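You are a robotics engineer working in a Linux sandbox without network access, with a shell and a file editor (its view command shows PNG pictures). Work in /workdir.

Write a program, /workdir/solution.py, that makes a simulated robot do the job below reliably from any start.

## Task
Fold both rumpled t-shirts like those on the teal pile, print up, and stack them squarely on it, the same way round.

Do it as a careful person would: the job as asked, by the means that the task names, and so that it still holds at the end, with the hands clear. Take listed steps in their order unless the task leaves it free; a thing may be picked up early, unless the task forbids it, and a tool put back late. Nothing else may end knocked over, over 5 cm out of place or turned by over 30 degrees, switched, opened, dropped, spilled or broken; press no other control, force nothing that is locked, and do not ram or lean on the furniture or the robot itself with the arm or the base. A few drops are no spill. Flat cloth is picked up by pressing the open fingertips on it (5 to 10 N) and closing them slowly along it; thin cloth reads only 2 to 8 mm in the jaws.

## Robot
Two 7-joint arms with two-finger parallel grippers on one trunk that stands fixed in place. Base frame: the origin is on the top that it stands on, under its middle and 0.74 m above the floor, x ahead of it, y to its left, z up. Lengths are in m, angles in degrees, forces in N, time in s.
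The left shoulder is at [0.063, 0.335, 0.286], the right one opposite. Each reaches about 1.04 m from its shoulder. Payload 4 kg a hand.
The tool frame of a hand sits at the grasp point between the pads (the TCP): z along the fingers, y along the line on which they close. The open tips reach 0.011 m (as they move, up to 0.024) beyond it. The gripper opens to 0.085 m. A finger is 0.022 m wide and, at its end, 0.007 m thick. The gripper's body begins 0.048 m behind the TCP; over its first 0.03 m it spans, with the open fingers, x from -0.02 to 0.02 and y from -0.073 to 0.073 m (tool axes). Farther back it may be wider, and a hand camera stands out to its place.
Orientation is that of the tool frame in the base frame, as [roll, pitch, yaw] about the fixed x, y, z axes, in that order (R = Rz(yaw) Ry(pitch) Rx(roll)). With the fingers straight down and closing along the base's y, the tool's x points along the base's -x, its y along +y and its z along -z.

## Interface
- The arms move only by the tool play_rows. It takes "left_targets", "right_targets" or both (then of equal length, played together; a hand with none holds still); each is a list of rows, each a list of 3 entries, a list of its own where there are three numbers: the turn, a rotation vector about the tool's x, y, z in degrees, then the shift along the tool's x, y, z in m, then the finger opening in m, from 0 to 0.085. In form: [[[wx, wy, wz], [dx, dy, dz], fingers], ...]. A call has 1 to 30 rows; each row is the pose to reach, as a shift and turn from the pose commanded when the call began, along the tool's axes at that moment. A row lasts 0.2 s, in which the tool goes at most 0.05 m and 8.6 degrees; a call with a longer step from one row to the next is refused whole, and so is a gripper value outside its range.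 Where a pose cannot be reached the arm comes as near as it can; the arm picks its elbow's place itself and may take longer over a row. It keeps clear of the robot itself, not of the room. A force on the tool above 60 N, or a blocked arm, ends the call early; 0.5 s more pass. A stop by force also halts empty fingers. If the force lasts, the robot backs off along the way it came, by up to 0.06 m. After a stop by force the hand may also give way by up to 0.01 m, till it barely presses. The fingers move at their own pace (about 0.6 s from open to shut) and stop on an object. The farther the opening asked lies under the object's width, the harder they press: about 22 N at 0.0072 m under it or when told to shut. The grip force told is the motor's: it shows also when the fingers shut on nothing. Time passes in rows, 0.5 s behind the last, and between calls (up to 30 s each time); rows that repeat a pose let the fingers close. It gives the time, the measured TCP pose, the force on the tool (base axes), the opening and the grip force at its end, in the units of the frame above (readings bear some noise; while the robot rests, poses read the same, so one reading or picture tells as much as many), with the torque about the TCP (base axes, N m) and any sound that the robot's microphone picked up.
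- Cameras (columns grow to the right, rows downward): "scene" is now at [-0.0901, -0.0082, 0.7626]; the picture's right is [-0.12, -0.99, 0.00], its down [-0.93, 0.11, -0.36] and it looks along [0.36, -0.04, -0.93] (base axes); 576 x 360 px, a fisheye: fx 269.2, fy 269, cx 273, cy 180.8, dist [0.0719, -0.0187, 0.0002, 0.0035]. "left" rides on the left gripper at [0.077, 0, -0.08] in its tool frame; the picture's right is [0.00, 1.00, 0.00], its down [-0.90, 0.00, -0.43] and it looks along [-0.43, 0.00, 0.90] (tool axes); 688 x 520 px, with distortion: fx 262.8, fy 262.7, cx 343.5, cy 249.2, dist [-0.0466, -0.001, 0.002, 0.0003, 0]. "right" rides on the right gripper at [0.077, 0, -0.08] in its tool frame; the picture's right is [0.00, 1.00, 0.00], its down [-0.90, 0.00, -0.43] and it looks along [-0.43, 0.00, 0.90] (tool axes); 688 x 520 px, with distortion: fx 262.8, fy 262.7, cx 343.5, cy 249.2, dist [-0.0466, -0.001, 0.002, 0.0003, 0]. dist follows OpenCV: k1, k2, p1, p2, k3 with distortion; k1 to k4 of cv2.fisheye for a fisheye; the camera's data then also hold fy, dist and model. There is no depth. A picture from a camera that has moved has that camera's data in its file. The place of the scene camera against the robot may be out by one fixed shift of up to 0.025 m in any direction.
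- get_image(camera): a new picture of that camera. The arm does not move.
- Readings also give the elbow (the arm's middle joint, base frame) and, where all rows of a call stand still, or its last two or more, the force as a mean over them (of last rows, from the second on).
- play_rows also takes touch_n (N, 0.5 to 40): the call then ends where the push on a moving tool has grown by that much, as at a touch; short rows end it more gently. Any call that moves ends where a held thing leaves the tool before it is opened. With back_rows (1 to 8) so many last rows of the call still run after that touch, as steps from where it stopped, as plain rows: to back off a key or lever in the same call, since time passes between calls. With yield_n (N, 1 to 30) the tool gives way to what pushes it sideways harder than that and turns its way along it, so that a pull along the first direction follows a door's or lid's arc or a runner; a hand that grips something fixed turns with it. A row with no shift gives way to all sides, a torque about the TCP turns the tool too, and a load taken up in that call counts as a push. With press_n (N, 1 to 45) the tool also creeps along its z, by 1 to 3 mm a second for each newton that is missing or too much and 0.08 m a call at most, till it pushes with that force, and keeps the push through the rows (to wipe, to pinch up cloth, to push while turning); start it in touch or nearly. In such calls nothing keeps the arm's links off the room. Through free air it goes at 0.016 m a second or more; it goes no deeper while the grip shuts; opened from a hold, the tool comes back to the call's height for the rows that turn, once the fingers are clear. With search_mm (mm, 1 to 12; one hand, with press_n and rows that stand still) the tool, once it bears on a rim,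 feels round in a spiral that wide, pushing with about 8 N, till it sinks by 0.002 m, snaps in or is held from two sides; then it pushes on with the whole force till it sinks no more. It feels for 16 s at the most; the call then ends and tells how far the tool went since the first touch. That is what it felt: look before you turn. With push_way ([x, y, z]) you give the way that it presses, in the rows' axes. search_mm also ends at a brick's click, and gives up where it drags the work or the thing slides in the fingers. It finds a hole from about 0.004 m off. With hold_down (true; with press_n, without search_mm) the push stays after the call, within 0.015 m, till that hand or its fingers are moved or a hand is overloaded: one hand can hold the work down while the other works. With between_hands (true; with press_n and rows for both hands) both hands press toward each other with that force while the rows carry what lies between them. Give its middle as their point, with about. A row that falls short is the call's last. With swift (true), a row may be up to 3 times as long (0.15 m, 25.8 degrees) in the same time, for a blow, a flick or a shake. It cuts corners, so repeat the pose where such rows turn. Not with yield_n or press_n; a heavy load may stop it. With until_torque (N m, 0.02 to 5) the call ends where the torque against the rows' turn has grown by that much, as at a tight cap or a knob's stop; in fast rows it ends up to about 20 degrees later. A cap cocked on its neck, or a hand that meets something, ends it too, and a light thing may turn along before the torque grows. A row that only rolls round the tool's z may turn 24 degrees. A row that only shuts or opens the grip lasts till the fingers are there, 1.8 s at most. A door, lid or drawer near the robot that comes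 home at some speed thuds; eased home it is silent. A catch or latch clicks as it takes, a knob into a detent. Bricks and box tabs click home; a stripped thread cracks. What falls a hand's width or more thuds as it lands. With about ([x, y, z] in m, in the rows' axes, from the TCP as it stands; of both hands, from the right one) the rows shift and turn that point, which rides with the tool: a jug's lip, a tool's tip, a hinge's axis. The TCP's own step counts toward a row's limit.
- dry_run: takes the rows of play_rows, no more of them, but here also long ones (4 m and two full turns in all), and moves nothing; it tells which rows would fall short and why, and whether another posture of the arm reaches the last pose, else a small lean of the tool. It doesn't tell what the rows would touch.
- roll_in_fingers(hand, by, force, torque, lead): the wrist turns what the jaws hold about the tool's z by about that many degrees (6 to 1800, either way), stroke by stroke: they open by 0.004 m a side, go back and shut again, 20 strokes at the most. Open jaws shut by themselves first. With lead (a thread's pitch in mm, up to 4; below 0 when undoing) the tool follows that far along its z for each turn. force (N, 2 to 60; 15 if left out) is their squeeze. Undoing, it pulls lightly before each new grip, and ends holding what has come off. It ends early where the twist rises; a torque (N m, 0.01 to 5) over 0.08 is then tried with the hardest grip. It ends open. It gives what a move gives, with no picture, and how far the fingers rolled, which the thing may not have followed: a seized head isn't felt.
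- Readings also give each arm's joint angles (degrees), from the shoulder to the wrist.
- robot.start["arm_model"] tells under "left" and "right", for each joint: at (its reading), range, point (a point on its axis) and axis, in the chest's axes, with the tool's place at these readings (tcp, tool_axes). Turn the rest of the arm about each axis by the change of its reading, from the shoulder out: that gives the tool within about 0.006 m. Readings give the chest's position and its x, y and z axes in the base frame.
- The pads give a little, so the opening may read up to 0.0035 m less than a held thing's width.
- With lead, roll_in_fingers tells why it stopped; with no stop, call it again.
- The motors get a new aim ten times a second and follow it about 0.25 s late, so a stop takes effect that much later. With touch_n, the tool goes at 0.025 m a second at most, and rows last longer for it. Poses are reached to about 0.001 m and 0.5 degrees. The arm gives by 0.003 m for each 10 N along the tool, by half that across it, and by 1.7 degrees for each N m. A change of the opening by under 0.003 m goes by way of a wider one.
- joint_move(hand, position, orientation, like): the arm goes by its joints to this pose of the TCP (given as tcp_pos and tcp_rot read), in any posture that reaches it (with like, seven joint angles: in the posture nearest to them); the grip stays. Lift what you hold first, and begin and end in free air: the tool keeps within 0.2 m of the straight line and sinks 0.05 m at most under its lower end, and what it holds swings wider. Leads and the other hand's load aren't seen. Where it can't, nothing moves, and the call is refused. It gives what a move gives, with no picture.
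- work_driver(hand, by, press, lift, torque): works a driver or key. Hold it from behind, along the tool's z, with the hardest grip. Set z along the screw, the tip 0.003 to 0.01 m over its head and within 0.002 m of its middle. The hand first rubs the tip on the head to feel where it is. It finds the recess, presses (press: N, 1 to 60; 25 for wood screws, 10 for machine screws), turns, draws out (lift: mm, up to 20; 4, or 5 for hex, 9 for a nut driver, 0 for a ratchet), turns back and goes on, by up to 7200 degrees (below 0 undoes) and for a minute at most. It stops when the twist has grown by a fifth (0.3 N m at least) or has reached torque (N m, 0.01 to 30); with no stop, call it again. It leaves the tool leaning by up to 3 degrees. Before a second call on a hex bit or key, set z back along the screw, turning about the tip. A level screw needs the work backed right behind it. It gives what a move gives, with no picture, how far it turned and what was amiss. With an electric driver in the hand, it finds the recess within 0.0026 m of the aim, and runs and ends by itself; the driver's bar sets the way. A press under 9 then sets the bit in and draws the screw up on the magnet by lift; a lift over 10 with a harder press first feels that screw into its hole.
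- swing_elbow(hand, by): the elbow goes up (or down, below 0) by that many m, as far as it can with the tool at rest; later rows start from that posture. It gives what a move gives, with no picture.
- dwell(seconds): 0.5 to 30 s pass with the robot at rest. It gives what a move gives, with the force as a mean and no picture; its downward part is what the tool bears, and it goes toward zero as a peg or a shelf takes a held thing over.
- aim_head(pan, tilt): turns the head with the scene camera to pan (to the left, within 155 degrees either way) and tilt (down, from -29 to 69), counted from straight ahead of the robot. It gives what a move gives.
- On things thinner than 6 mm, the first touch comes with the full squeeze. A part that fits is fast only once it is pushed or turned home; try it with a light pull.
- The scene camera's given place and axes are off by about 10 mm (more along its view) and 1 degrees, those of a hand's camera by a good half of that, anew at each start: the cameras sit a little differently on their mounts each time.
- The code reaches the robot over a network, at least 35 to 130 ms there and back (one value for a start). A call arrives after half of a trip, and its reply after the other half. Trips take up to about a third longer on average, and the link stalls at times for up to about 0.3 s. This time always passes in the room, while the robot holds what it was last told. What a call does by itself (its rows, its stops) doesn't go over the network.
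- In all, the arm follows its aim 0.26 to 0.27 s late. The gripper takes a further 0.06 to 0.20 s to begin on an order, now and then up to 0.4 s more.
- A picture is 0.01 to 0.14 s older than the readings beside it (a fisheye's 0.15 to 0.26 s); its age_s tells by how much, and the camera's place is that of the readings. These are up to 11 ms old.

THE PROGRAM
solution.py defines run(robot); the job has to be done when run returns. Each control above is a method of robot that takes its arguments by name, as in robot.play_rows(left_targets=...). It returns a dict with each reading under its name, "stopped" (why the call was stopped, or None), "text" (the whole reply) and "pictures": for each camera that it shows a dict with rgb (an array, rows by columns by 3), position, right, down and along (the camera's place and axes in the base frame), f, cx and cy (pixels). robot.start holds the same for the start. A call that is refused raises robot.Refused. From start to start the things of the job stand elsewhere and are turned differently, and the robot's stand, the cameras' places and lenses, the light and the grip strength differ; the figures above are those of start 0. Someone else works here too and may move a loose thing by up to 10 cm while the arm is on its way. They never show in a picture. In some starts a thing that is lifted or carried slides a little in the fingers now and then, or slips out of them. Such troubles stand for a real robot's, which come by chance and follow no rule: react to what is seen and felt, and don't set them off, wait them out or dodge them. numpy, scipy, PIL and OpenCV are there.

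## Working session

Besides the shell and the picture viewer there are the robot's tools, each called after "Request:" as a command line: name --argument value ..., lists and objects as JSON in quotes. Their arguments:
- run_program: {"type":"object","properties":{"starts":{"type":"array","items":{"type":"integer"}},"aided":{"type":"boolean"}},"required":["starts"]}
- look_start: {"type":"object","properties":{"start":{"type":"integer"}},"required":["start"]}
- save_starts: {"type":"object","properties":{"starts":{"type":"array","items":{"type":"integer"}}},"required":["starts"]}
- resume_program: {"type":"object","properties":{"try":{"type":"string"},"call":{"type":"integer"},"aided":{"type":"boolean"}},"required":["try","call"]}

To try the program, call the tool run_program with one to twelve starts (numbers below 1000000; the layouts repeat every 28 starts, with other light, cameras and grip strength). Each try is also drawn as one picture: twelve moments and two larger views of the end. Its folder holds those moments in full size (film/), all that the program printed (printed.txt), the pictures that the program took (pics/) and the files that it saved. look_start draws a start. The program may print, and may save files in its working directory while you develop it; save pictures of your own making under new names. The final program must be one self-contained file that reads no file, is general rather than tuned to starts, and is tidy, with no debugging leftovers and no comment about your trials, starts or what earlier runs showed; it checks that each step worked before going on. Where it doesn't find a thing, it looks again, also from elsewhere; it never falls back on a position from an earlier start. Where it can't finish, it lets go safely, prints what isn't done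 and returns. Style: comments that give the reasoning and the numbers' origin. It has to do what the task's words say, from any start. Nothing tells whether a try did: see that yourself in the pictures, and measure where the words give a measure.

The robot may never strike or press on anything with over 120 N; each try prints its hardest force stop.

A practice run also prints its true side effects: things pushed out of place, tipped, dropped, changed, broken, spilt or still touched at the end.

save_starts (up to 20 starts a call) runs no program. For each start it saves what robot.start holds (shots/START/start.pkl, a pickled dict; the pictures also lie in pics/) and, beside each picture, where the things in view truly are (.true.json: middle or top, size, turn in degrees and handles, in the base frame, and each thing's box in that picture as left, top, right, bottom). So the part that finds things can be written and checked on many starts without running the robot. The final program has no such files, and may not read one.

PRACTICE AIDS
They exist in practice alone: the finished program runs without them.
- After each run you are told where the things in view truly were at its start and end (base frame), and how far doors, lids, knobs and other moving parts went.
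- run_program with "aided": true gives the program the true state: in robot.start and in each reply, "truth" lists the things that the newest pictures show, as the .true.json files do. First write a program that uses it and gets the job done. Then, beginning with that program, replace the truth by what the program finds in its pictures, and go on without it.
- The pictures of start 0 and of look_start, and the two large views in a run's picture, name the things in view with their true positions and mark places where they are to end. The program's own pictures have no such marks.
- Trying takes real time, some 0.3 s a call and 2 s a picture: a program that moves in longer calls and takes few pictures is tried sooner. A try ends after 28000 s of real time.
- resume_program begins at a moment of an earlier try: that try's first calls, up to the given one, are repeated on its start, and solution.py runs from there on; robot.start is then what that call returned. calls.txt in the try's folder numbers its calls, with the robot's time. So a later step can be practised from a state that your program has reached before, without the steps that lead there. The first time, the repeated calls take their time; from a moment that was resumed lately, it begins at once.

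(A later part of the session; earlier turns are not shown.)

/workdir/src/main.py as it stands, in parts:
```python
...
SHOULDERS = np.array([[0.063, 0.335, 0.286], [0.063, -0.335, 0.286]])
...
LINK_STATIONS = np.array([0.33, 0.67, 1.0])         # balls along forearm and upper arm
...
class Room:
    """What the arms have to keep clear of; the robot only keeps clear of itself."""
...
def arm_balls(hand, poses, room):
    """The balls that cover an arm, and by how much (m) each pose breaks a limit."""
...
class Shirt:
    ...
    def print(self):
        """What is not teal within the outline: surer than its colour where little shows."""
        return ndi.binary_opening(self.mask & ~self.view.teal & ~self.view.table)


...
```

```bash
cd /workdir; ls runs/033_start124 runs/033_start124/pics | tr '\n' ' ' | cut -c1-2500; echo; d=runs/033_start124; W=300 H=300 python3 dev/sheet.py /tmp/a.png 5 "$d/v09*" "$d/s10_*" "$d/v12*" "$d/v13*" "$d/v14*" "$d/v15*" "$d/s16_left*" "$d/v17*" "$d/s18_*" "$d/v19*" "$d/v20*"; grep -A22 "AT SETBACK" runs/033_start124/log.txt runs/033_start118/log.txt | grep "SETBACK\|tcp_\|elbow\|out of reach" | cut -d/ -f2- | cut -c1-200
```

```text
runs/033_start124: calls.txt film film.png log.txt pics printed.txt s10_left.jpg s10_right.jpg s10_scene.jpg s11_left.jpg s11_right.jpg s11_scene.jpg s16_left.jpg s16_right.jpg s16_scene.jpg s18_left.jpg s18_right.jpg s18_scene.jpg solution.py v01_pile.png v02_rumpled.png v03_open.png v04_flat.png v05_drawn1.png v06_drawn2.png v07_drawn3.png v08_drawn4.png v09_flats.png v12_flats.png v13_open.png v14_flat.png v15_open.png v17_rumpled.png v19_rumpled.png v20_open.png v21_flat.png v22_drawn1.png v23_drawn2.png v24_drawn3.png v25_flats.png v26_flatss.png v27_foldedss.png v28_pile.png v29_pile.png v30_rumpled.png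 v31_open.png v32_flat.png v33_drawn1.png v34_drawn2.png v35_flats.png v36_flatss.png v37_foldedss.png v38_pile.png v39_pile.png  runs/033_start124/pics: 000_left.json 000_left.png 000_right.json 000_right.png 000_scene.json 000_scene.png 004_left.json 004_left.png 005_right.json 005_right.png 007_left.json 007_left.png 010_left.json 010_left.png 012_left.json 012_left.png 015_right.json 015_right.png 017_right.json 017_right.png 018_left.json 018_left.png 020_left.json 020_left.png 023_left.json 023_left.png 034_left.json 034_left.png 035_right.json 035_right.png 039_left.json 039_left.png 041_left.json 041_left.png 053_left.json 053_left.png 054_right.json 054_right.png 056_left.json 056_left.png 059_right.json 059_right.png 067_left.json 067_left.png 068_right.json 068_right.png 072_left.json 072_left.png 074_right.json 074_right.png 082_left.json 082_left.png 083_right.json 083_right.png 085_left.json 085_left.png 088_right.json 088_right.png 095_left.json 095_left.png 096_right.json 096_right.png 099_left.json 099_left.png 101_right.json 101_right.png 108_left.json 108_left.png 109_right.json 109_right.png 112_left.json 112_left.png 114_right.json 114_right.png 121_left.json 121_left.png 122_right.json 122_right.png 126_left.json 126_left.png 128_left.json 128_left.png 133_scene.json 133_scene.png 134_left.json 134_left.png 135_right.json 135_right.png 139_scene.json 139_scene.png 140_left.json 140_left.png 141_right.json 141_right.png 144_left.json 144_left.png 156_left.json 156_left.png 157_right.json 157_right.png 160_left.json 160_left.png 162_left.json 162_left.png 171_left.json 171_left.png 172_right.json 172_right.png 174_left.json 174_left.png 177_left.json 177_left.png 186_left.json 186_left.png 187_right.json 187_right.png 189_left.json 189_left.png 191_left.json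 191_left.png 195_scene.json 195_scene.png 196_left.json 196_left.png 197_ri

033_start124/log.txt:AT SETBACK t: 193.2
033_start124/log.txt-left_tcp_pos: [0.2964, 0.0916, 0.1091]
033_start124/log.txt-left_tcp_rot: [-180.0, -9.8, 0.2]
033_start124/log.txt-left_elbow: [0.1159, 0.1982, 0.6826]
033_start124/log.txt-left hand out of reach, approached as far as the arm can: row 8 (row 8: the arm would meet the other arm; short by 0.032 m and 0.0 degrees)
033_start124/log.txt-right_tcp_pos: [0.5559, 0.1247, 0.0492]
033_start124/log.txt-right_tcp_rot: [-179.9, -14.7, 0.0]
033_start124/log.txt-right_elbow: [0.2484, -0.0249, 0.5061]
033_start124/log.txt:AT SETBACK t: 197.7
033_start124/log.txt-left_tcp_pos: [0.2958, 0.0903, 0.1469]
033_start124/log.txt-left_tcp_rot: [-179.8, -8.7, 0.2]
033_start124/log.txt-left_elbow: [0.1015, 0.2318, 0.6927]
033_start124/log.txt-left hand out of reach, approached as far as the arm can: row 1 (row 1: the arm would meet the other arm; short by 0.002 m and 4.0 degrees)
033_start124/log.txt-right_tcp_pos: [0.555, 0.1253, 0.121]
033_start124/log.txt-right_tcp_rot: [180.0, -15.1, 0.1]
033_start124/log.txt-right_elbow: [0.2338, -0.0426, 0.5374]
033_start124/log.txt:AT SETBACK t: 295.1
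033_start124/log.txt-left_tcp_pos: [0.5147, 0.1738, 0.132]
033_start124/log.txt-left_tcp_rot: [179.6, -0.7, -8.8]
033_start124/log.txt-left_elbow: [0.275, 0.2478, 0.6376]
033_start124/log.txt-right_tcp_pos: [0.4855, -0.0106, 0.1308]
033_start124/log.txt-right_tcp_rot: [-179.5, -0.4, -8.8]
033_start124/log.txt-right_elbow: [0.234, -0.113, 0.6027]
033_start124/log.txt:AT SETBACK t: 340.1
033_start124/log.txt-left_tcp_pos: [0.3345, 0.3516, 0.446]
033_start124/log.txt-left_tcp_rot: [-179.9, 0.0, 0.1]
033_start124/log.txt-left_elbow: [0.0243, 0.3391, 0.704]
033_start124/log.txt-right_tcp_pos: [0.3371, 0.1851, 0.0659]
033_start124/log.txt-right_tcp_rot: [-179.5, -0.1, -0.1]
033_start124/log.txt-right_elbow: [0.1993, -0.037, 0.5545]
033_start118/log.txt:AT SETBACK t: 191.8
033_start118/log.txt-left_tcp_pos: [0.3057, 0.1027, 0.0902]
033_start118/log.txt-left_tcp_rot: [-179.7, -4.9, 1.1]
033_start118/log.txt-left_elbow: [0.1678, 0.2069, 0.6713]
033_start118/log.txt-left hand out of reach, approached as far as the arm can: row 8 (row 8: the arm would meet the other arm; short by 0.024 m and 0.0 degrees)
033_start118/log.txt-right_tcp_pos: [0.5551, 0.1251, 0.0479]
033_start118/log.txt-right_tcp_rot: [179.8, -14.9, 1.0]
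033_start118/log.txt-right_elbow: [0.2543, -0.0317, 0.5098]
033_start118/log.txt:AT SETBACK t: 266.6
033_start118/log.txt-left_tcp_pos: [0.3033, -0.0408, 0.1507]
033_start118/log.txt-left_tcp_rot: [180.0, -18.6, -82.0]
033_start118/log.txt-left_elbow: [0.2074, 0.2557, 0.6749]
033_start118/log.txt-left hand out of reach, approached as far as the arm can: row 14 (row 14: the arm would meet the other arm; short by 0.009 m and 3.0 degrees)
033_start118/log.txt-right_tcp_pos: [0.5683, 0.002, 0.1435]
033_start118/log.txt-right_tcp_rot: [180.0, -25.2, -83.9]
033_start118/log.txt-right_elbow: [0.3235, -0.0675, 0.4856]
```

View /tmp/a.png

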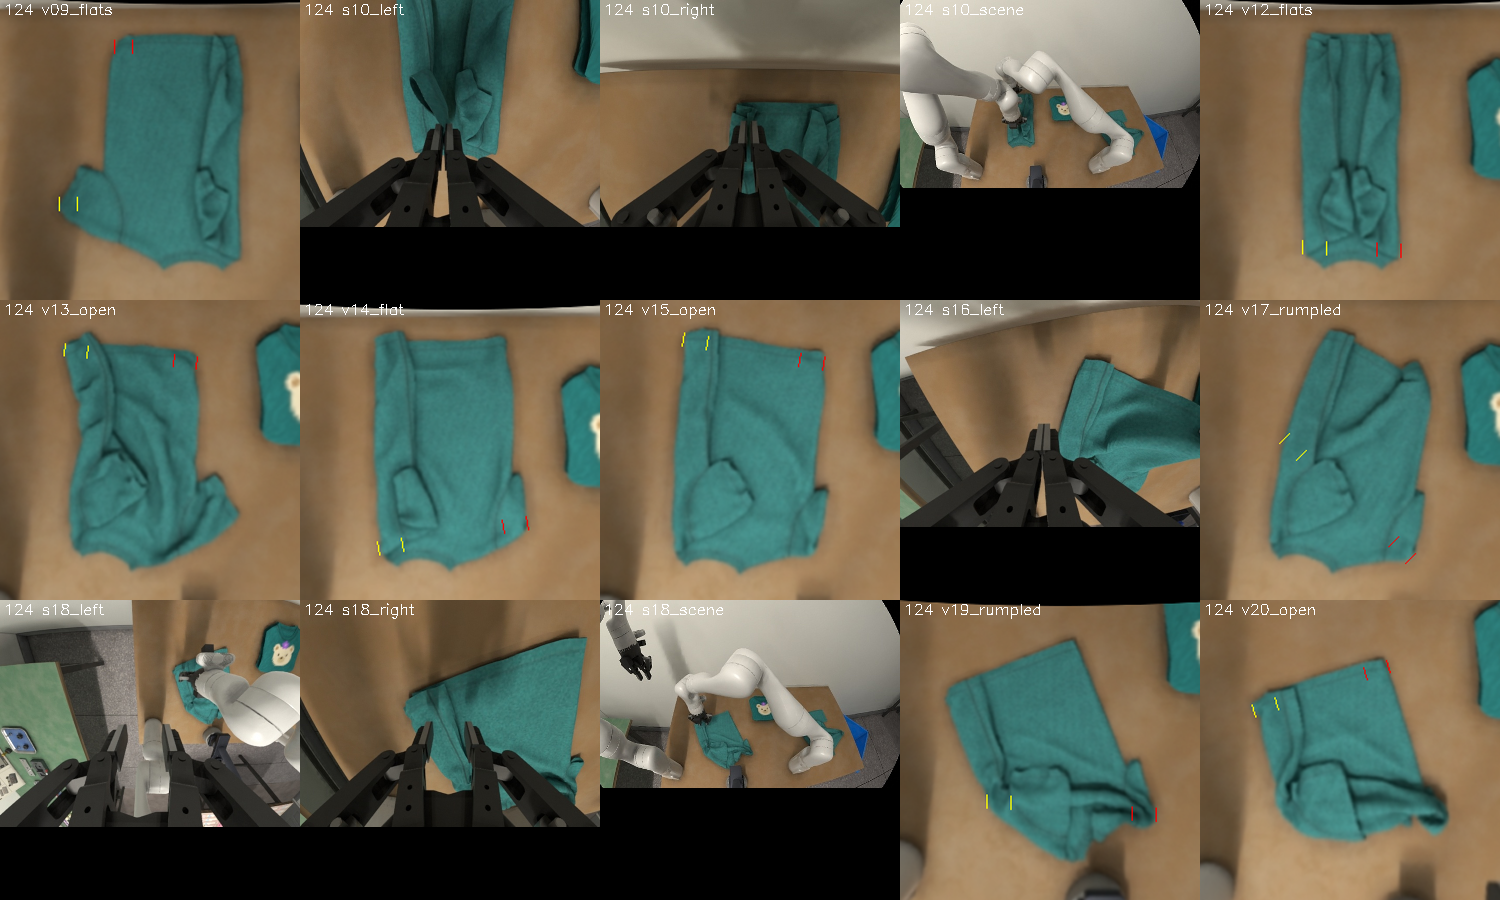

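```bash
cd /workdir; d=runs/033_start124; ls $d/pics/*.png | sed 's/.*\///' | awk -F_ '$1>195 && $1<232' | tr '\n' ' '; echo; grep -A10 "^STEP flat v14" $d/log.txt | cut -c1-150; sed -n '/^def fit_frame/,$p' src/b_see.py; grep -n "^HALF\|^SLEEVE\|^BEAR\|^SHIRT" src/b_see.py
```

```text
196_left.png 197_right.png 202_left.png 213_left.png 214_right.png 219_scene.png 220_left.png 221_right.png 223_left.png 225_left.png 
STEP flat v14_flat.png call=144 t=263.1 area=0.085 print=0.0000 STATE=[[[0.00466, 0.00439, 0.00642, 0.00469, 0.00146, 0.00717], [0.00288, 0.0031, -0.0
FIT [0.404, 0.08, 1.006, 0.367, 0.229] mean [2, -1, 0, 4] abs [3, 5, 2, 6]
FIT [0.399, 0.107, -2.088, 0.0, 0.0] mean [-4, -48, -3, -8] abs [5, 48, 3, 9]
FIT [0.395, 0.056, 0.433, 0.0, 0.0] mean [0, -1, -9, -9] abs [3, 1, 12, 13]
FIT [0.397, 0.105, -0.211, 0.0, 0.0] mean [-2, -16, -3, -5] abs [4, 16, 3, 6]
FIT [0.394, 0.087, 0.199, 0.0, 0.0] mean [0, 1, 18, -10] abs [3, 3, 18, 10]
FIT [0.415, 0.091, 182.533, 0.0, 0.0] mean [-5, -6, -35, -7] abs [7, 7, 35, 10]
FIT [0.414, 0.09, 180.887, 0.0, 0.0] mean [-4, -6, -1, -6] abs [7, 7, 2, 10]
FIT [0.413, 0.063, 186.366, 0.0, 0.0] mean [-8, -4, -2, -4] abs [9, 4, 2, 11]
FIT [0.407, 0.088, 181.312, 0.0, 0.0] mean [-7, 19, 1, -2] abs [8, 19, 2, 8]
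FIT [0.399, 0.107, -2.088, 0.0, 0.0] mean [-4, -48, -3, -8] abs [5, 48, 3, 9]
def fit_frame(mask, guess, outline, sized=False):
    """Move the frame until its outline lies on the mask's; also how deep each point lies."""
    depth = depth_map(mask)

    def frame(values):
        size = values[3:] if sized else (guess.length, guess.width)
        return Frame(values[:2], np.degrees(values[2]), *size)

    def depths(values):
        return sample(depth, frame(values).to_table(outline(frame(values))))

    values = [*guess.centre, np.radians(guess.heading)] + [guess.length, guess.width] * sized
    # First roughly, then so that flaps and tucks of over 4 mm hardly count.
    for scale in (0.02, 0.004):
        values = least_squares(depths, values, loss="cauchy", f_scale=scale, diff_step=1e-3,
                               x_scale=0.01, max_nfev=60).x
    return frame(values), depths(values)


def rectangle(frame):
    """Points on a folded shirt's four sides, short of its rounded corners."""
    half = np.array([frame.length, frame.width]) / 2
    sides = [segment((side, -0.75), (side, 0.75)) for side in SIDES]
    return half * np.concatenate(sides + [side[:, ::-1] for side in sides])


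def folded_shirts(view):
    """Frames, headed to the collar, of all rectangles with the print; the neatest first."""
    found = []
    for face in blobs(ndi.binary_fill_holes(view.cream), BEAR_AREA / 2):
        flower = view.flower_near(middle(face), 0.07)
        if flower is not None:      # the flower sits on the bear's head, toward the collar
            guess = Frame((flower + middle(face)) / 2, bearing(flower - middle(face)), 0.19, 0.19)
            frame, depths = fit_frame(view.cloth, guess, rectangle, sized=True)
            if 0.14 < min(frame.length, frame.width) and max(frame.length, frame.width) < 0.25:
                found.append((np.abs(depths).mean(), frame))
    return [frame for _, frame in sorted(found, key=lambda pair: pair[0])]


# The shirt as it lies flat, measured in pictures of it: along it from the middle toward
# the hem, and across it from the middle line.
HALF_LENGTH, HALF_BODY, HALF_SPAN = 0.195, 0.14, 0.22
SLEEVE_AREA = 0.0056            # of its part beside the body, about 0.07 by 0.08
NECK = np.array([[-0.182, 0.0], [-0.185, 0.027], [-0.195, 0.047], [-0.15, 0.12]])


def neck_line(across):
    return np.interp(np.abs(across), NECK[:, 1], NECK[:, 0])


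def shirt_outline(half_widths):
    """Hem, left side, right side and neck of a shirt whose sides are that far out."""
    left, right = half_widths
    hem = segment((HALF_LENGTH, 0.03 - right), (HALF_LENGTH, left - 0.03))
    # An unfolded side ends at the sleeve; a folded one runs on to the shoulder.
    sides = [segment((0.16, side * half), (0.0 if half > 0.12 else -0.14, side * half))
             for side, half in zip(SIDES, half_widths)]
    across = np.linspace(0.025 - right, left - 0.025, 12)
    return np.concatenate([hem, *sides, np.column_stack([neck_line(across), across])])


def fit_shirt(mask, heading, half_widths):
    """The shirt's frame, and how deep its four edges lie in the mask, point by point."""
    guess = Frame(middle(mask), heading)
    guess.centre = guess.to_table([0, (half_widths[1] - half_widths[0]) / 2])
    frame, depths = fit_frame(mask, guess, lambda _: shirt_outline(half_widths))
    return frame, depths.reshape(4, -1)


def hull_corners(mask):
    hull = cv2.convexHull((1000 * MAP[mask]).astype("f4"))
    return cv2.approxPolyDP(hull, 12, True)[:, 0] / 1000


def inside_corner(mask, corner):
    """The point nearest to a corner that has cloth under a finger's width all round."""
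    inner = MAP[depth_map(mask) >= 0.016]
    return inner[np.linalg.norm(inner - corner, axis=1).argmin()]


def end_corners(mask, way):
    """The corners of the end that points that way: the left one and the right one."""
    # Less than 45 degrees, so that a sleeve counts for less than the hem's corner.
    points = MAP[mask]
    return [inside_corner(mask, points[(points @ unit(way + 38 * side)).argmax()]) for side in SIDES]


def edge_along(mask, start, direction):
    """Where the mask ends on a line from a point in it, as a mean over a finger's width."""
    steps = np.arange(0, 0.3, 0.001)
    starts = start + np.outer([-0.007, 0, 0.007], unit(direction + 90))
    outside = sample(mask.astype("f4"), starts + steps[:, None, None] * unit(direction)) < 0.5
    return start + steps[outside.argmax(0)].mean() * unit(direction)
11:SHIRT_AREA = 0.015              # less than even a heap covers; a flat shirt covers 0.13
12:BEAR_AREA = 0.006               # a little under the 0.007 that the print covers
167:HALF_LENGTH, HALF_BODY, HALF_SPAN = 0.195, 0.14, 0.22
168:SLEEVE_AREA = 0.0056            # of its part beside the body, about 0.07 by 0.08
```

```bash
cd /workdir; python3 - <<'E'
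import glob,cv2,numpy as np
fs=[f for f in sorted(glob.glob('runs/033_start124/pics/*.png')) if 203<int(f.split('/')[-1][:3])<222]
ims=[cv2.putText(cv2.resize(cv2.imread(f),(516,390)),f.split('/')[-1],(5,20),0,0.6,(255,255,255),2) for f in fs]
ims+=[np.zeros_like(ims[0])]*(-len(ims)%3)
cv2.imwrite('/tmp/b.png',np.vstack([np.hstack(ims[i:i+3]) for i in range(0,len(ims),3)]))
E
```

```text
(no output)
```

View /tmp/b.png

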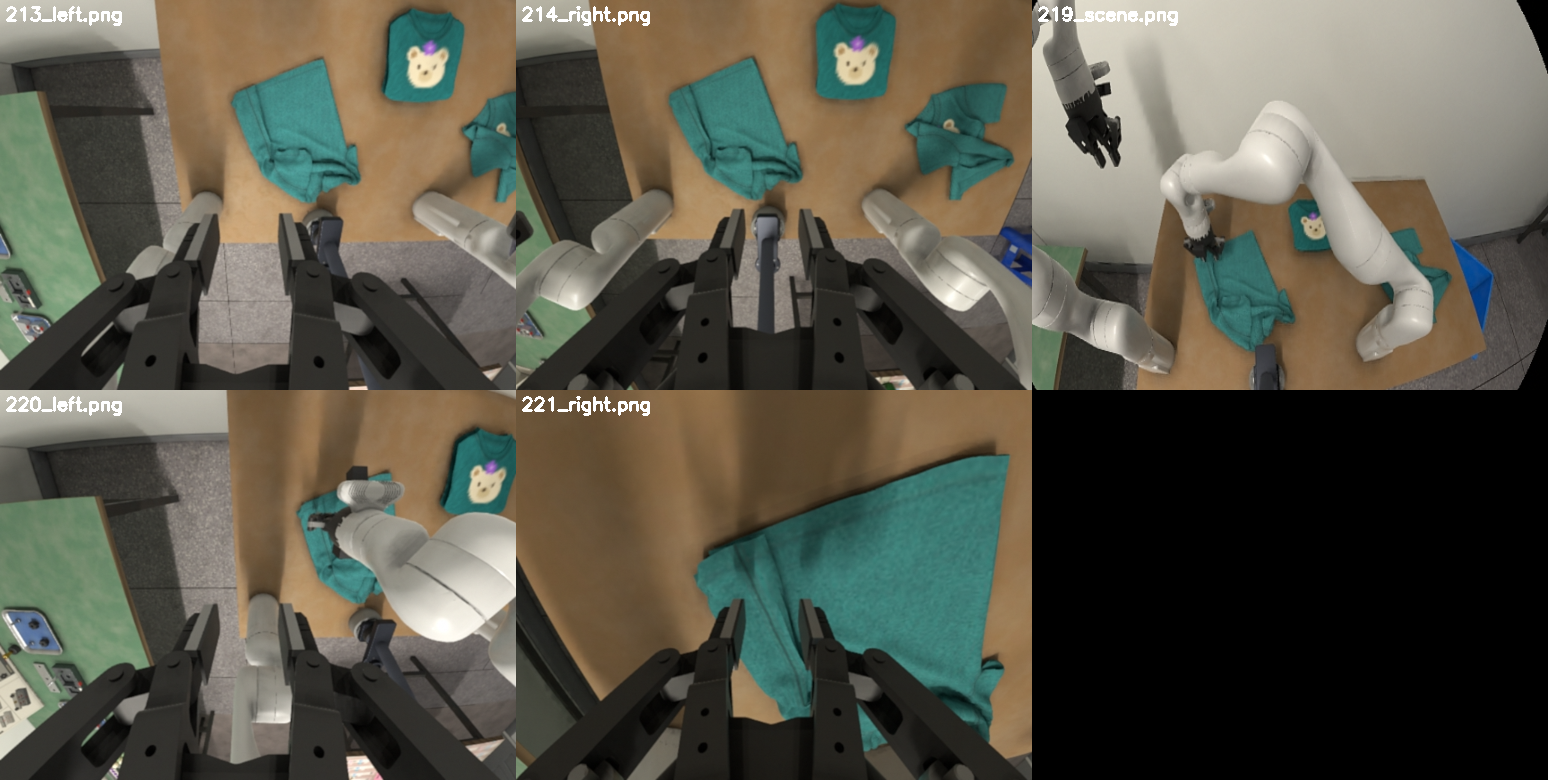

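```bash
cd /workdir; sed -n 1,125p src/b_see.py; cat dev/t_pull.py; cat > /tmp/t.py <<'E'
import sys,re,glob,numpy as np
sys.path[:0]=['src']
import main as M
from scipy.spatial.transform import Rotation as R
for f in ('runs/033_start124/log.txt','runs/033_start118/log.txt'):
    T=open(f).read().split('AT SETBACK')[1:]
    for t in T:
        t=t[:1500]
        if 'other arm' not in t.split('chest')[0]: continue
        g=lambda k:np.array(eval(re.search(k+r': (\[.*?\])',t).group(1)))
        B=[];Bt=[]
        for h,n in enumerate(M.HANDS):
            ax=R.from_euler('xyz',g(n+'_tcp_rot'),degrees=True).as_matrix(); y,l,r=R.from_matrix(ax@M.FINGERS_DOWN).as_euler('ZYX',degrees=True)
            p=np.array([*(g(n+'_tcp_pos')+M.TIP*ax[:,2]),y%360,l,r,0]); b,_=M.arm_balls(h,p,M.Room(0.63)); B.append(b)
            w=b[11]; e=g(n+'_elbow'); bt=b.copy(); st=M.LINK_STATIONS[:,None]; bt[12:15]=w+st*(e-w); bt[15:]=e+st*(M.SHOULDERS[h]-e); Bt.append(bt)
            print(n,np.round(p,3),'elbow off',np.round(e-b[14],3),g(n+'_joint angles'))
        for nm,X in (('model',B),('true',Bt)):
            G=M.cdist(*X)-M.BERTHS; o=np.argsort(G.ravel())[:3]; print('  ',nm,[(divmod(int(k),18),round(G.ravel()[k],3)) for k in o])
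print()
rows=[]
for f in glob.glob('runs/02[456]*/log.txt')+glob.glob('runs/033*/log.txt'):
    L=open(f).read().split('\n'); last=None
    for i,l in enumerate(L):
        if l.startswith('PINCH'): last=l
        if 'touch_n' in l:
            P=np.array(eval(last[last.index('['):last.index(' w ')]))
            if len(P)<2: continue
            k=i-1
            while '|l' not in L[k] or 'hand=' in L[k]: k-=1
            F=float(re.search(r'F\[(\S+) (\S+)',L[k]).group(2))
            rows.append((round(float(np.linalg.norm(P[0,:2]-P[1,:2])),3),F,last.split()[1],f.split('/')[1]))
rows.sort(); print(len(rows)); print(*rows[:14],sep='\n'); print(*sorted(rows,key=lambda r:r[1])[:8],sep='\n')
E
python3 /tmp/t.py
```

```text
# ---------------------------------------------------------------------------- seeing

# Pictures are laid onto a map of the table with cells of 2 mm, about one pixel of a
# hand camera from where it overlooks a whole shirt.
CELL = 0.002
MAP_ORIGIN = np.array([-0.12, -0.9])
MAP = MAP_ORIGIN + CELL * np.moveaxis(np.indices((420, 710)), 0, -1)
CLOTH_HEIGHT = 0.005            # of the outline of a shirt that lies on the table
SHIRT_AREA = 0.015              # less than even a heap covers; a flat shirt covers 0.13
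BEAR_AREA = 0.006               # a little under the 0.007 that the print covers


def sample(field, points):
    """A map's values at points of the table."""
    cells = np.moveaxis((np.asarray(points) - MAP_ORIGIN) / CELL, -1, 0)
    values = ndi.map_coordinates(field, cells.reshape(2, -1), order=1, mode="nearest")
    return values.reshape(cells.shape[1:])


def depth_map(mask):
    """How far each cell lies inside the mask; negative outside it."""
    def distance(cells):
        return cv2.distanceTransform(cells.astype("u1"), cv2.DIST_L2, 5)
    return CELL * np.where(mask, distance(mask) - 0.5, 0.5 - distance(~mask))


def blobs(mask, least_area):
    """The mask's connected parts, largest first."""
    labels, _ = ndi.label(mask)
    areas = np.bincount(labels.ravel())[1:] * CELL**2
    return [labels == index + 1 for index in np.argsort(-areas) if areas[index] >= least_area]


def area(mask):
    return mask.sum() * CELL**2


def middle(mask):
    return MAP[mask].mean(0)


def camera_pose(picture, mount):
    """The camera's place and axes, with its mount's shift and turn (rad) put right."""
    axes = np.column_stack([picture["right"], picture["down"], picture["along"]])
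    return picture["position"] + axes @ mount[:3], axes @ Rotation.from_rotvec(mount[3:]).as_matrix()


class View:
    """A hand camera's picture laid onto the map at one height and sorted by colour."""

    def __init__(self, picture, mount, height, far_edge=np.inf):
        self.picture, self.height = picture, height
        position, axes = camera_pose(picture, mount)
        x, y, z = np.moveaxis((np.dstack([MAP, np.full(MAP.shape[:2], height)]) - position) @ axes, -1, 0)
        x, y = x / np.maximum(z, 1e-3), y / np.maximum(z, 1e-3)
        r2 = np.minimum(x * x + y * y, 5)
        k1, k2, p1, p2, k3 = picture["dist"]
        radial = 1 + r2 * (k1 + r2 * (k2 + r2 * k3))
        u = picture["cx"] + picture["f"] * (x * radial + 2 * p1 * x * y + p2 * (r2 + 2 * x * x))
        v = picture["cy"] + picture["fy"] * (y * radial + 2 * p2 * x * y + p1 * (r2 + 2 * y * y))
        self.seen = (r2 < 4.5) & (u > 2) & (u < picture["rgb"].shape[1] - 3) & (v > 2)
        # The fingers hide the picture's lower half, but for the strip between them.
        self.seen &= (y < 0.11) | ((np.abs(x) < 0.3) & (y < 0.65))
        self.rgb = cv2.remap(cv2.GaussianBlur(picture["rgb"], (0, 0), 0.6),
                             u.astype("f4"), v.astype("f4"), cv2.INTER_LINEAR)

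        # Colours are taken against the table's brown, which cancels light and colour cast.
        # The limits lie between the ratios that table, cloth and print show in pictures.
        red, green, blue = np.moveaxis(self.rgb.astype("f4") + 1, -1, 0)
        brown = self.seen & (red > 1.12 * green) & (green > 1.1 * blue) & (green > 35)
        if brown.sum() < 200:
            raise Setback("the table is not in the picture")
        red, green, blue = (channel / np.median(channel[brown]) for channel in (red, green, blue))
        warm, cold = red / green, blue / green
        self.table = self.seen & (abs(warm - 1) < 0.1) & (abs(cold - 1) < 0.2) & (green < 1.4)
        # Only what is on the table counts, not the wall, the bin or the next table.
        top = ndi.binary_opening(self.table, iterations=2)
        across = MAP[top][:, 1]
        near = self.seen & (MAP[..., 0] < far_edge)
        near &= (MAP[..., 1] < across.max() + 0.03) & (MAP[..., 1] > across.min() - 0.03)
        self.teal = ndi.binary_opening(near & (warm < 0.62) & (cold > 1.1) & (cold < 2.1))
        near &= depth_map(self.teal) > -0.05
        # A blurred border of teal and brown has the hue of cream, but is no brighter than both.
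        around = cv2.blur(green * self.teal, (61, 61)) / (cv2.blur(self.teal.astype("f4"), (61, 61)) + 1e-6)
        bright = green > np.maximum(1.3, 1.25 * around)
        self.cream = ndi.binary_opening(near & bright & (warm > 0.62) & (warm < 0.9) & (cold < 1.36))
        self.purple = ndi.binary_opening(near & (warm > 0.85) & (cold > 1.9) & (green > 0.4))
        cloth = ndi.binary_closing(self.teal | self.cream | self.purple, iterations=2)
        self.cloth = ndi.binary_fill_holes(cloth)

    def flower_near(self, point, within):
        """The middle of the print's purple flower nearest to the point, or None."""
        flowers = [middle(blob) for blob in blobs(self.purple, 0.0002)]
        flowers = [flower for flower in flowers if np.linalg.norm(flower - point) < within]
        return min(flowers, key=lambda flower: np.linalg.norm(flower - point), default=None)


@dataclass
class Frame:
    """A place on the table with a heading, and the size of the rectangle round it."""
    centre: np.ndarray
    heading: float
    length: float = 0.0
    width: float = 0.0

    def axes(self):
        return np.array([unit(self.heading), unit(self.heading + 90)])

    def to_table(self, local):
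        return self.centre + np.asarray(local) @ self.axes()

    def to_local(self, points):
        return (points - self.centre) @ self.axes().T

    def outside(self, points):
        """How far points lie outside the rectangle."""
        return (np.abs(self.to_local(points)) - [self.length / 2, self.width / 2]).max(-1)


def segment(start, end, count=12):
    return np.linspace(start, end, count)


import sys,numpy as np
sys.path[:0]=['dev','src']
import mock, main as M
S=mock.load()
for i in (0,5,9):
    r=mock.Mock(i,S); j=M.Job(r); j.survey(); print(i,'A at start ->',j.caught_hands()); del r.things['A']
    for h in (0,1):
        j.caught_hands(); t=r.t; j.pull_off([h]); print(i,h,'ok',round(r.t-t,1))
left [ 3.000e-01  9.200e-02  8.500e-02  1.802e+02  9.800e+00 -0.000e+00
  0.000e+00] elbow off [-0.031 -0.024 -0.   ] [ 69.1  19.6  21.2 130.3   1.2  25.  -50.7]
right [ 5.62e-01  1.25e-01  2.60e-02  1.80e+02  1.47e+01 -1.00e-01  0.00e+00] elbow off [-0.051  0.048 -0.01 ] [ 59.5  58.3  26.7  66.5 -16.   48.6 -37.1]
   model [((5, 12), np.float64(0.037)), ((11, 13), np.float64(0.039)), ((10, 12), np.float64(0.044))]
   true [((11, 13), np.float64(-0.007)), ((10, 13), np.float64(0.005)), ((5, 12), np.float64(0.023))]
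left [ 2.990e-01  9.000e-02  1.230e-01  1.802e+02  8.700e+00 -2.000e-01
  0.000e+00] elbow off [-0.025 -0.019 -0.001] [ 70.3  14.5  22.5 126.3   2.1  34.6 -50.5]
right [5.610e-01 1.250e-01 9.800e-02 1.801e+02 1.510e+01 0.000e+00 0.000e+00] elbow off [-0.049  0.046 -0.01 ] [ 60.1  53.   28.   63.6 -13.9  56.2 -37.8]
   model [((11, 13), np.float64(0.035)), ((10, 12), np.float64(0.04)), ((5, 12), np.float64(0.045))]
   true [((11, 13), np.float64(-0.009)), ((10, 13), np.float64(0.008)), ((10, 12), np.float64(0.021))]
left [ 3.080e-01  1.030e-01  6.600e-02  1.811e+02  4.900e+00 -3.000e-01
  0.000e+00] elbow off [-0.007 -0.006 -0.002] [ 50.1  22.9   5.2 128.1   3.9  26.  -49.8]
right [5.61e-01 1.25e-01 2.50e-02 1.81e+02 1.49e+01 2.00e-01 0.00e+00] elbow off [-0.044  0.041 -0.006] [ 57.6  57.6  21.9  66.7 -10.2  47.6 -40. ]
   model [((10, 12), np.float64(0.021)), ((11, 12), np.float64(0.025)), ((11, 13), np.float64(0.027))]
   true [((11, 13), np.float64(-0.009)), ((10, 12), np.float64(0.004)), ((11, 12), np.float64(0.007))]
left [ 3.04e-01 -4.80e-02  1.28e-01  9.80e+01  1.86e+01  0.00e+00  0.00e+00] elbow off [ 0.05   0.037 -0.004] [ 28.6  23.5 -27.7 117.1   4.1  25.4  25.7]
right [ 5.69e-01 -8.00e-03  1.22e-01  9.61e+01  2.52e+01  0.00e+00  0.00e+00] elbow off [-0.008  0.012  0.   ] [  45.6   61.3    8.5   40.5   13.1   93.  -125.4]
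   model [((10, 13), np.float64(0.013)), ((11, 13), np.float64(0.016)), ((10, 14), np.float64(0.026))]
   true [((10, 13), np.float64(0.006)), ((11, 13), np.float64(0.007)), ((10, 14), np.float64(0.016))]

187
(0.122, 0.7, 'open', '033_start117')
(0.124, -13.4, 'flats', '033_start124')
(0.124, -5.8, 'flats', '033_start118')
(0.142, -10.1, 'foldedss', '024_start33')
(0.142, -8.9, 'open', '024_start33')
(0.142, 0.5, 'open', '025_start42')
(0.147, 0.0, 'flat', '024_start33')
(0.152, -8.5, 'open', '025_start54')
(0.16, -7.7, 'open', '033_start138')
(0.166, -0.7, 'open', '024_start33')
(0.174, -0.2, 'open', '033_start118')
(0.181, -0.1, 'open', '024_start21')
(0.182, -0.5, 'flat', '025_start43')
(0.183, -0.6, 'open', '033_start124')
(0.124, -13.4, 'flats', '033_start124')
(0.142, -10.1, 'foldedss', '024_start33')
(0.142, -8.9, 'open', '024_start33')
(0.152, -8.5, 'open', '025_start54')
(0.16, -7.7, 'open', '033_start138')
(0.124, -5.8, 'flats', '033_start118')
(0.258, -5.6, 'flat', '033_start117')
(0.186, -4.8, 'open', '024_start33')
```

```bash
cd /workdir; d=runs/033_start117; e=runs/033_start118; W=250 H=270 python3 dev/sheet.py /tmp/a.png 6 "$d/v1[2-9]*" "$d/v2[0-3]*" "$e/v09*" "$e/v1[0-7]*"; grep -h -A1 "by=" runs/033_start*/log.txt | grep -v "^--" | sed 's/real=[0-9]* //' | cut -c1-230 | head -40
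```

```text
 #148 t=294.4 hand=right by=0.04269220311920563 |l0 [0.543 0.206 0.472] F[-0.7 -0.1 -0.2] w=4.5 g=27 j[28 26 27 44 -12 107 -7] |r0 [0.54 -0.015 0.474] F[-0.6 0.3 0.1] w=4.0 g=7 j[-142 -32 -172 34 4 102 -31]
 #149 t=296.0 touch_n=1.5 |l14 [0.543 0.221 0.472] F[-0.1 -1.7 0.1] w=4.5 g=28 j[26 25 27 45 -12 107 -5] |r14 [0.539 -0.03 0.472] F[-0.2 1.6 -0.3] w=4.0 g=6 j[-142 -30 -169 38 2 99 -29]
 #125 t=242.8 hand=right by=0.03766736934329484 |l0 [0.543 0.27 0.478] F[-0.6 -0.2 -0.3] w=6.4 g=8 j[16 23 18 46 -8 107 -2] |r0 [0.534 0.024 0.474] F[-0.4 -0.3 0.3] w=3.7 g=21 j[-129 -32 -153 36 -5 96 -31]
 #126 t=246.0 touch_n=1.5 |l12 [0.544 0.325 0.478] F[0.0 -1.3 -0.1] w=7.1 g=10 j[10 23 19 47 -8 106 4] |r12 [0.534 -0.031 0.475] F[0.4 0.9 0.5] w=3.7 g=20 j[-127 -27 -144 47 -8 92 -24]
 #237 t=456.3 hand=right by=0.04421032876394082 |l0 [0.541 0.204 0.473] F[0.6 -0.6 -0.2] w=4.8 g=26 j[21 25 12 44 -5 107 -12] |r0 [0.536 -0.015 0.472] F[0.1 0.5 0.0] w=4.6 g=5 j[-136 -32 -157 35 -6 101 -27]
 #238 t=457.9 touch_n=1.5 |l15 [0.541 0.219 0.474] F[-0.8 -1.5 -0.7] w=4.8 g=26 j[19 24 12 45 -5 106 -10] |r15 [0.536 -0.028 0.472] F[0.8 1.8 -1.5] w=4.9 g=5 j[-134 -31 -149 38 -11 100 -24]
 #127 t=245.1 hand=right by=0.0370449280466123 |l0 [0.537 0.257 0.473] F[-1.2 -1.7 -1.0] w=5.3 g=15 j[16 22 13 48 -5 105 -6] |r0 [0.534 0.034 0.478] F[0.3 0.7 0.1] w=3.9 g=24 j[-129 -34 -153 32 -5 99 -32]
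 #128 t=246.7 touch_n=1.5 |l14 [0.539 0.271 0.472] F[0.4 -0.3 0.0] w=5.3 g=15 j[14 22 14 48 -5 105 -4] |r14 [0.535 0.021 0.476] F[-0.4 0.1 -0.5] w=3.9 g=24 j[-128 -33 -148 36 -8 97 -29]
 #146 t=259.5 hand=right by=0.043514292724360915 |l0 [0.492 0.204 0.473] F[-0.1 -0.6 0.5] w=3.7 g=35 j[15 17 -3 55 3 103 -18] |r0 [0.491 -0.014 0.474] F[0.7 1.2 -0.1] w=4.3 g=13 j[-120 -39 -102 36 -44 114 -14]
 #147 t=261.0 touch_n=1.5 |l14 [0.49 0.217 0.474] F[-0.2 -2.2 -0.1] w=3.7 g=35 j[14 17 -3 56 3 102 -16] |r14 [0.491 -0.027 0.474] F[0.1 1.6 -0.3] w=3.6 g=34 j[-120 -38 -101 39 -43 113 -12]
 #161 t=323.9 hand=right by=0.045471534618729104 |l0 [0.544 0.207 0.471] F[-0.7 -0.3 -0.8] w=6.2 g=27 j[22 25 15 44 -6 106 -10] |r0 [0.54 -0.016 0.474] F[0.0 -0.1 0.1] w=3.9 g=12 j[-138 -32 -161 34 -3 102 -28]
 #162 t=325.8 touch_n=1.5 |l14 [0.544 0.227 0.472] F[-0.4 -1.2 0.0] w=6.2 g=28 j[20 24 15 45 -6 106 -8] |r14 [0.539 -0.038 0.474] F[0.0 1.3 1.1] w=3.9 g=12 j[-135 -30 -149 39 -10 100 -23]
 #308 t=586.4 hand=right by=0.0475193181271234 |l0 [0.543 0.209 0.474] F[-0.2 -0.6 -0.1] w=3.9 g=21 j[22 25 16 44 -6 107 -10] |r0 [0.54 -0.015 0.473] F[-0.4 0.2 -1.1] w=4.3 g=2 j[-133 -34 -144 33 -14 103 -24]
 #309 t=587.8 touch_n=1.5 |l14 [0.543 0.219 0.474] F[0.3 -1.4 -0.4] w=3.9 g=21 j[21 25 16 44 -6 107 -9] |r14 [0.539 -0.025 0.473] F[-0.7 0.5 -0.4] w=4.3 g=3 j[-133 -33 -143 36 -15 102 -23]
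 #140 t=277.2 hand=right by=0.046156554141739914 |l0 [0.538 0.207 0.473] F[0.2 0.1 -1.0] w=4.6 g=32 j[18 24 6 44 -1 106 -13] |r0 [0.533 -0.016 0.472] F[0.0 0.1 -0.1] w=4.5 g=8 j[-135 -31 -154 37 -6 100 -27]
 #141 t=279.2 touch_n=1.5 |l14 [0.539 0.23 0.474] F[1.1 -1.2 -0.1] w=4.6 g=32 j[15 24 6 46 -2 106 -10] |r14 [0.535 -0.039 0.472] F[0.4 1.3 0.1] w=4.5 g=8 j[-133 -30 -147 41 -11 99 -23]
 #123 t=239.8 hand=right by=0.04699225294697229 |l0 [0.541 0.211 0.474] F[0.7 -0.7 -0.8] w=4.1 g=6 j[23 25 18 45 -7 106 -9] |r0 [0.536 -0.014 0.475] F[0.8 0.9 -0.2] w=4.4 g=6 j[-138 -32 -163 34 -2 102 -29]
 #124 t=242.3 touch_n=1.5 |l14 [0.54 0.246 0.475] F[0.0 -1.4 -0.3] w=4.8 g=7 j[19 23 18 47 -7 106 -5] |r14 [0.537 -0.049 0.474] F[-0.9 2.6 -0.1] w=4.4 g=6 j[-135 -29 -150 42 -9 98 -22]
 #148 t=297.5 hand=right by=0.04524517868173006 |l0 [0.544 0.206 0.473] F[0.0 -0.1 0.3] w=4.3 g=42 j[25 26 22 44 -9 107 -8] |r0 [0.539 -0.016 0.472] F[-0.7 0.7 -1.0] w=3.5 g=11 j[-136 -32 -155 34 -7 102 -26]
 #149 t=299.2 touch_n=1.5 |l14 [0.543 0.223 0.474] F[0.6 -1.9 -1.2] w=4.3 g=42 j[23 25 22 45 -9 107 -6] |r14 [0.539 -0.032 0.472] F[-1.2 0.2 -0.7] w=3.8 g=11 j[-134 -31 -148 38 -11 100 -23]
 #125 t=251.1 hand=right by=0.0324416096879252 |l0 [0.541 0.208 0.473] F[-0.1 -0.6 -0.4] w=3.9 g=39 j[20 25 10 44 -3 107 -12] |r0 [0.536 -0.012 0.474] F[-0.3 0.7 -0.3] w=4.2 g=12 j[-137 -32 -160 33 -4 102 -28]
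 #126 t=252.9 touch_n=1.5 |l15 [0.541 0.225 0.473] F[-0.2 -2.5 -0.1] w=3.9 g=39 j[18 24 10 45 -3 106 -10] |r15 [0.536 -0.032 0.474] F[-0.2 1.5 0.1] w=4.2 g=13 j[-136 -30 -152 38 -8 100 -24]
 #150 t=303.4 hand=right by=0.050261042428517144 |l0 [0.542 0.256 0.472] F[0.9 0.5 -0.5] w=4.1 g=38 j[26 24 34 48 -15 106 1] |r0 [0.538 0.033 0.472] F[0.0 -0.4 0.1] w=4.4 g=9 j[-120 -43 -101 31 -45 106 -20]
 #151 t=305.5 touch_n=1.5 |l14 [0.541 0.283 0.471] F[0.1 -1.8 -0.1] w=4.1 g=38 j[23 23 34 50 -14 105 4] |r14 [0.538 0.008 0.473] F[-0.3 1.6 0.1] w=4.4 g=10 j[-118 -41 -99 37 -44 103 -15]
```

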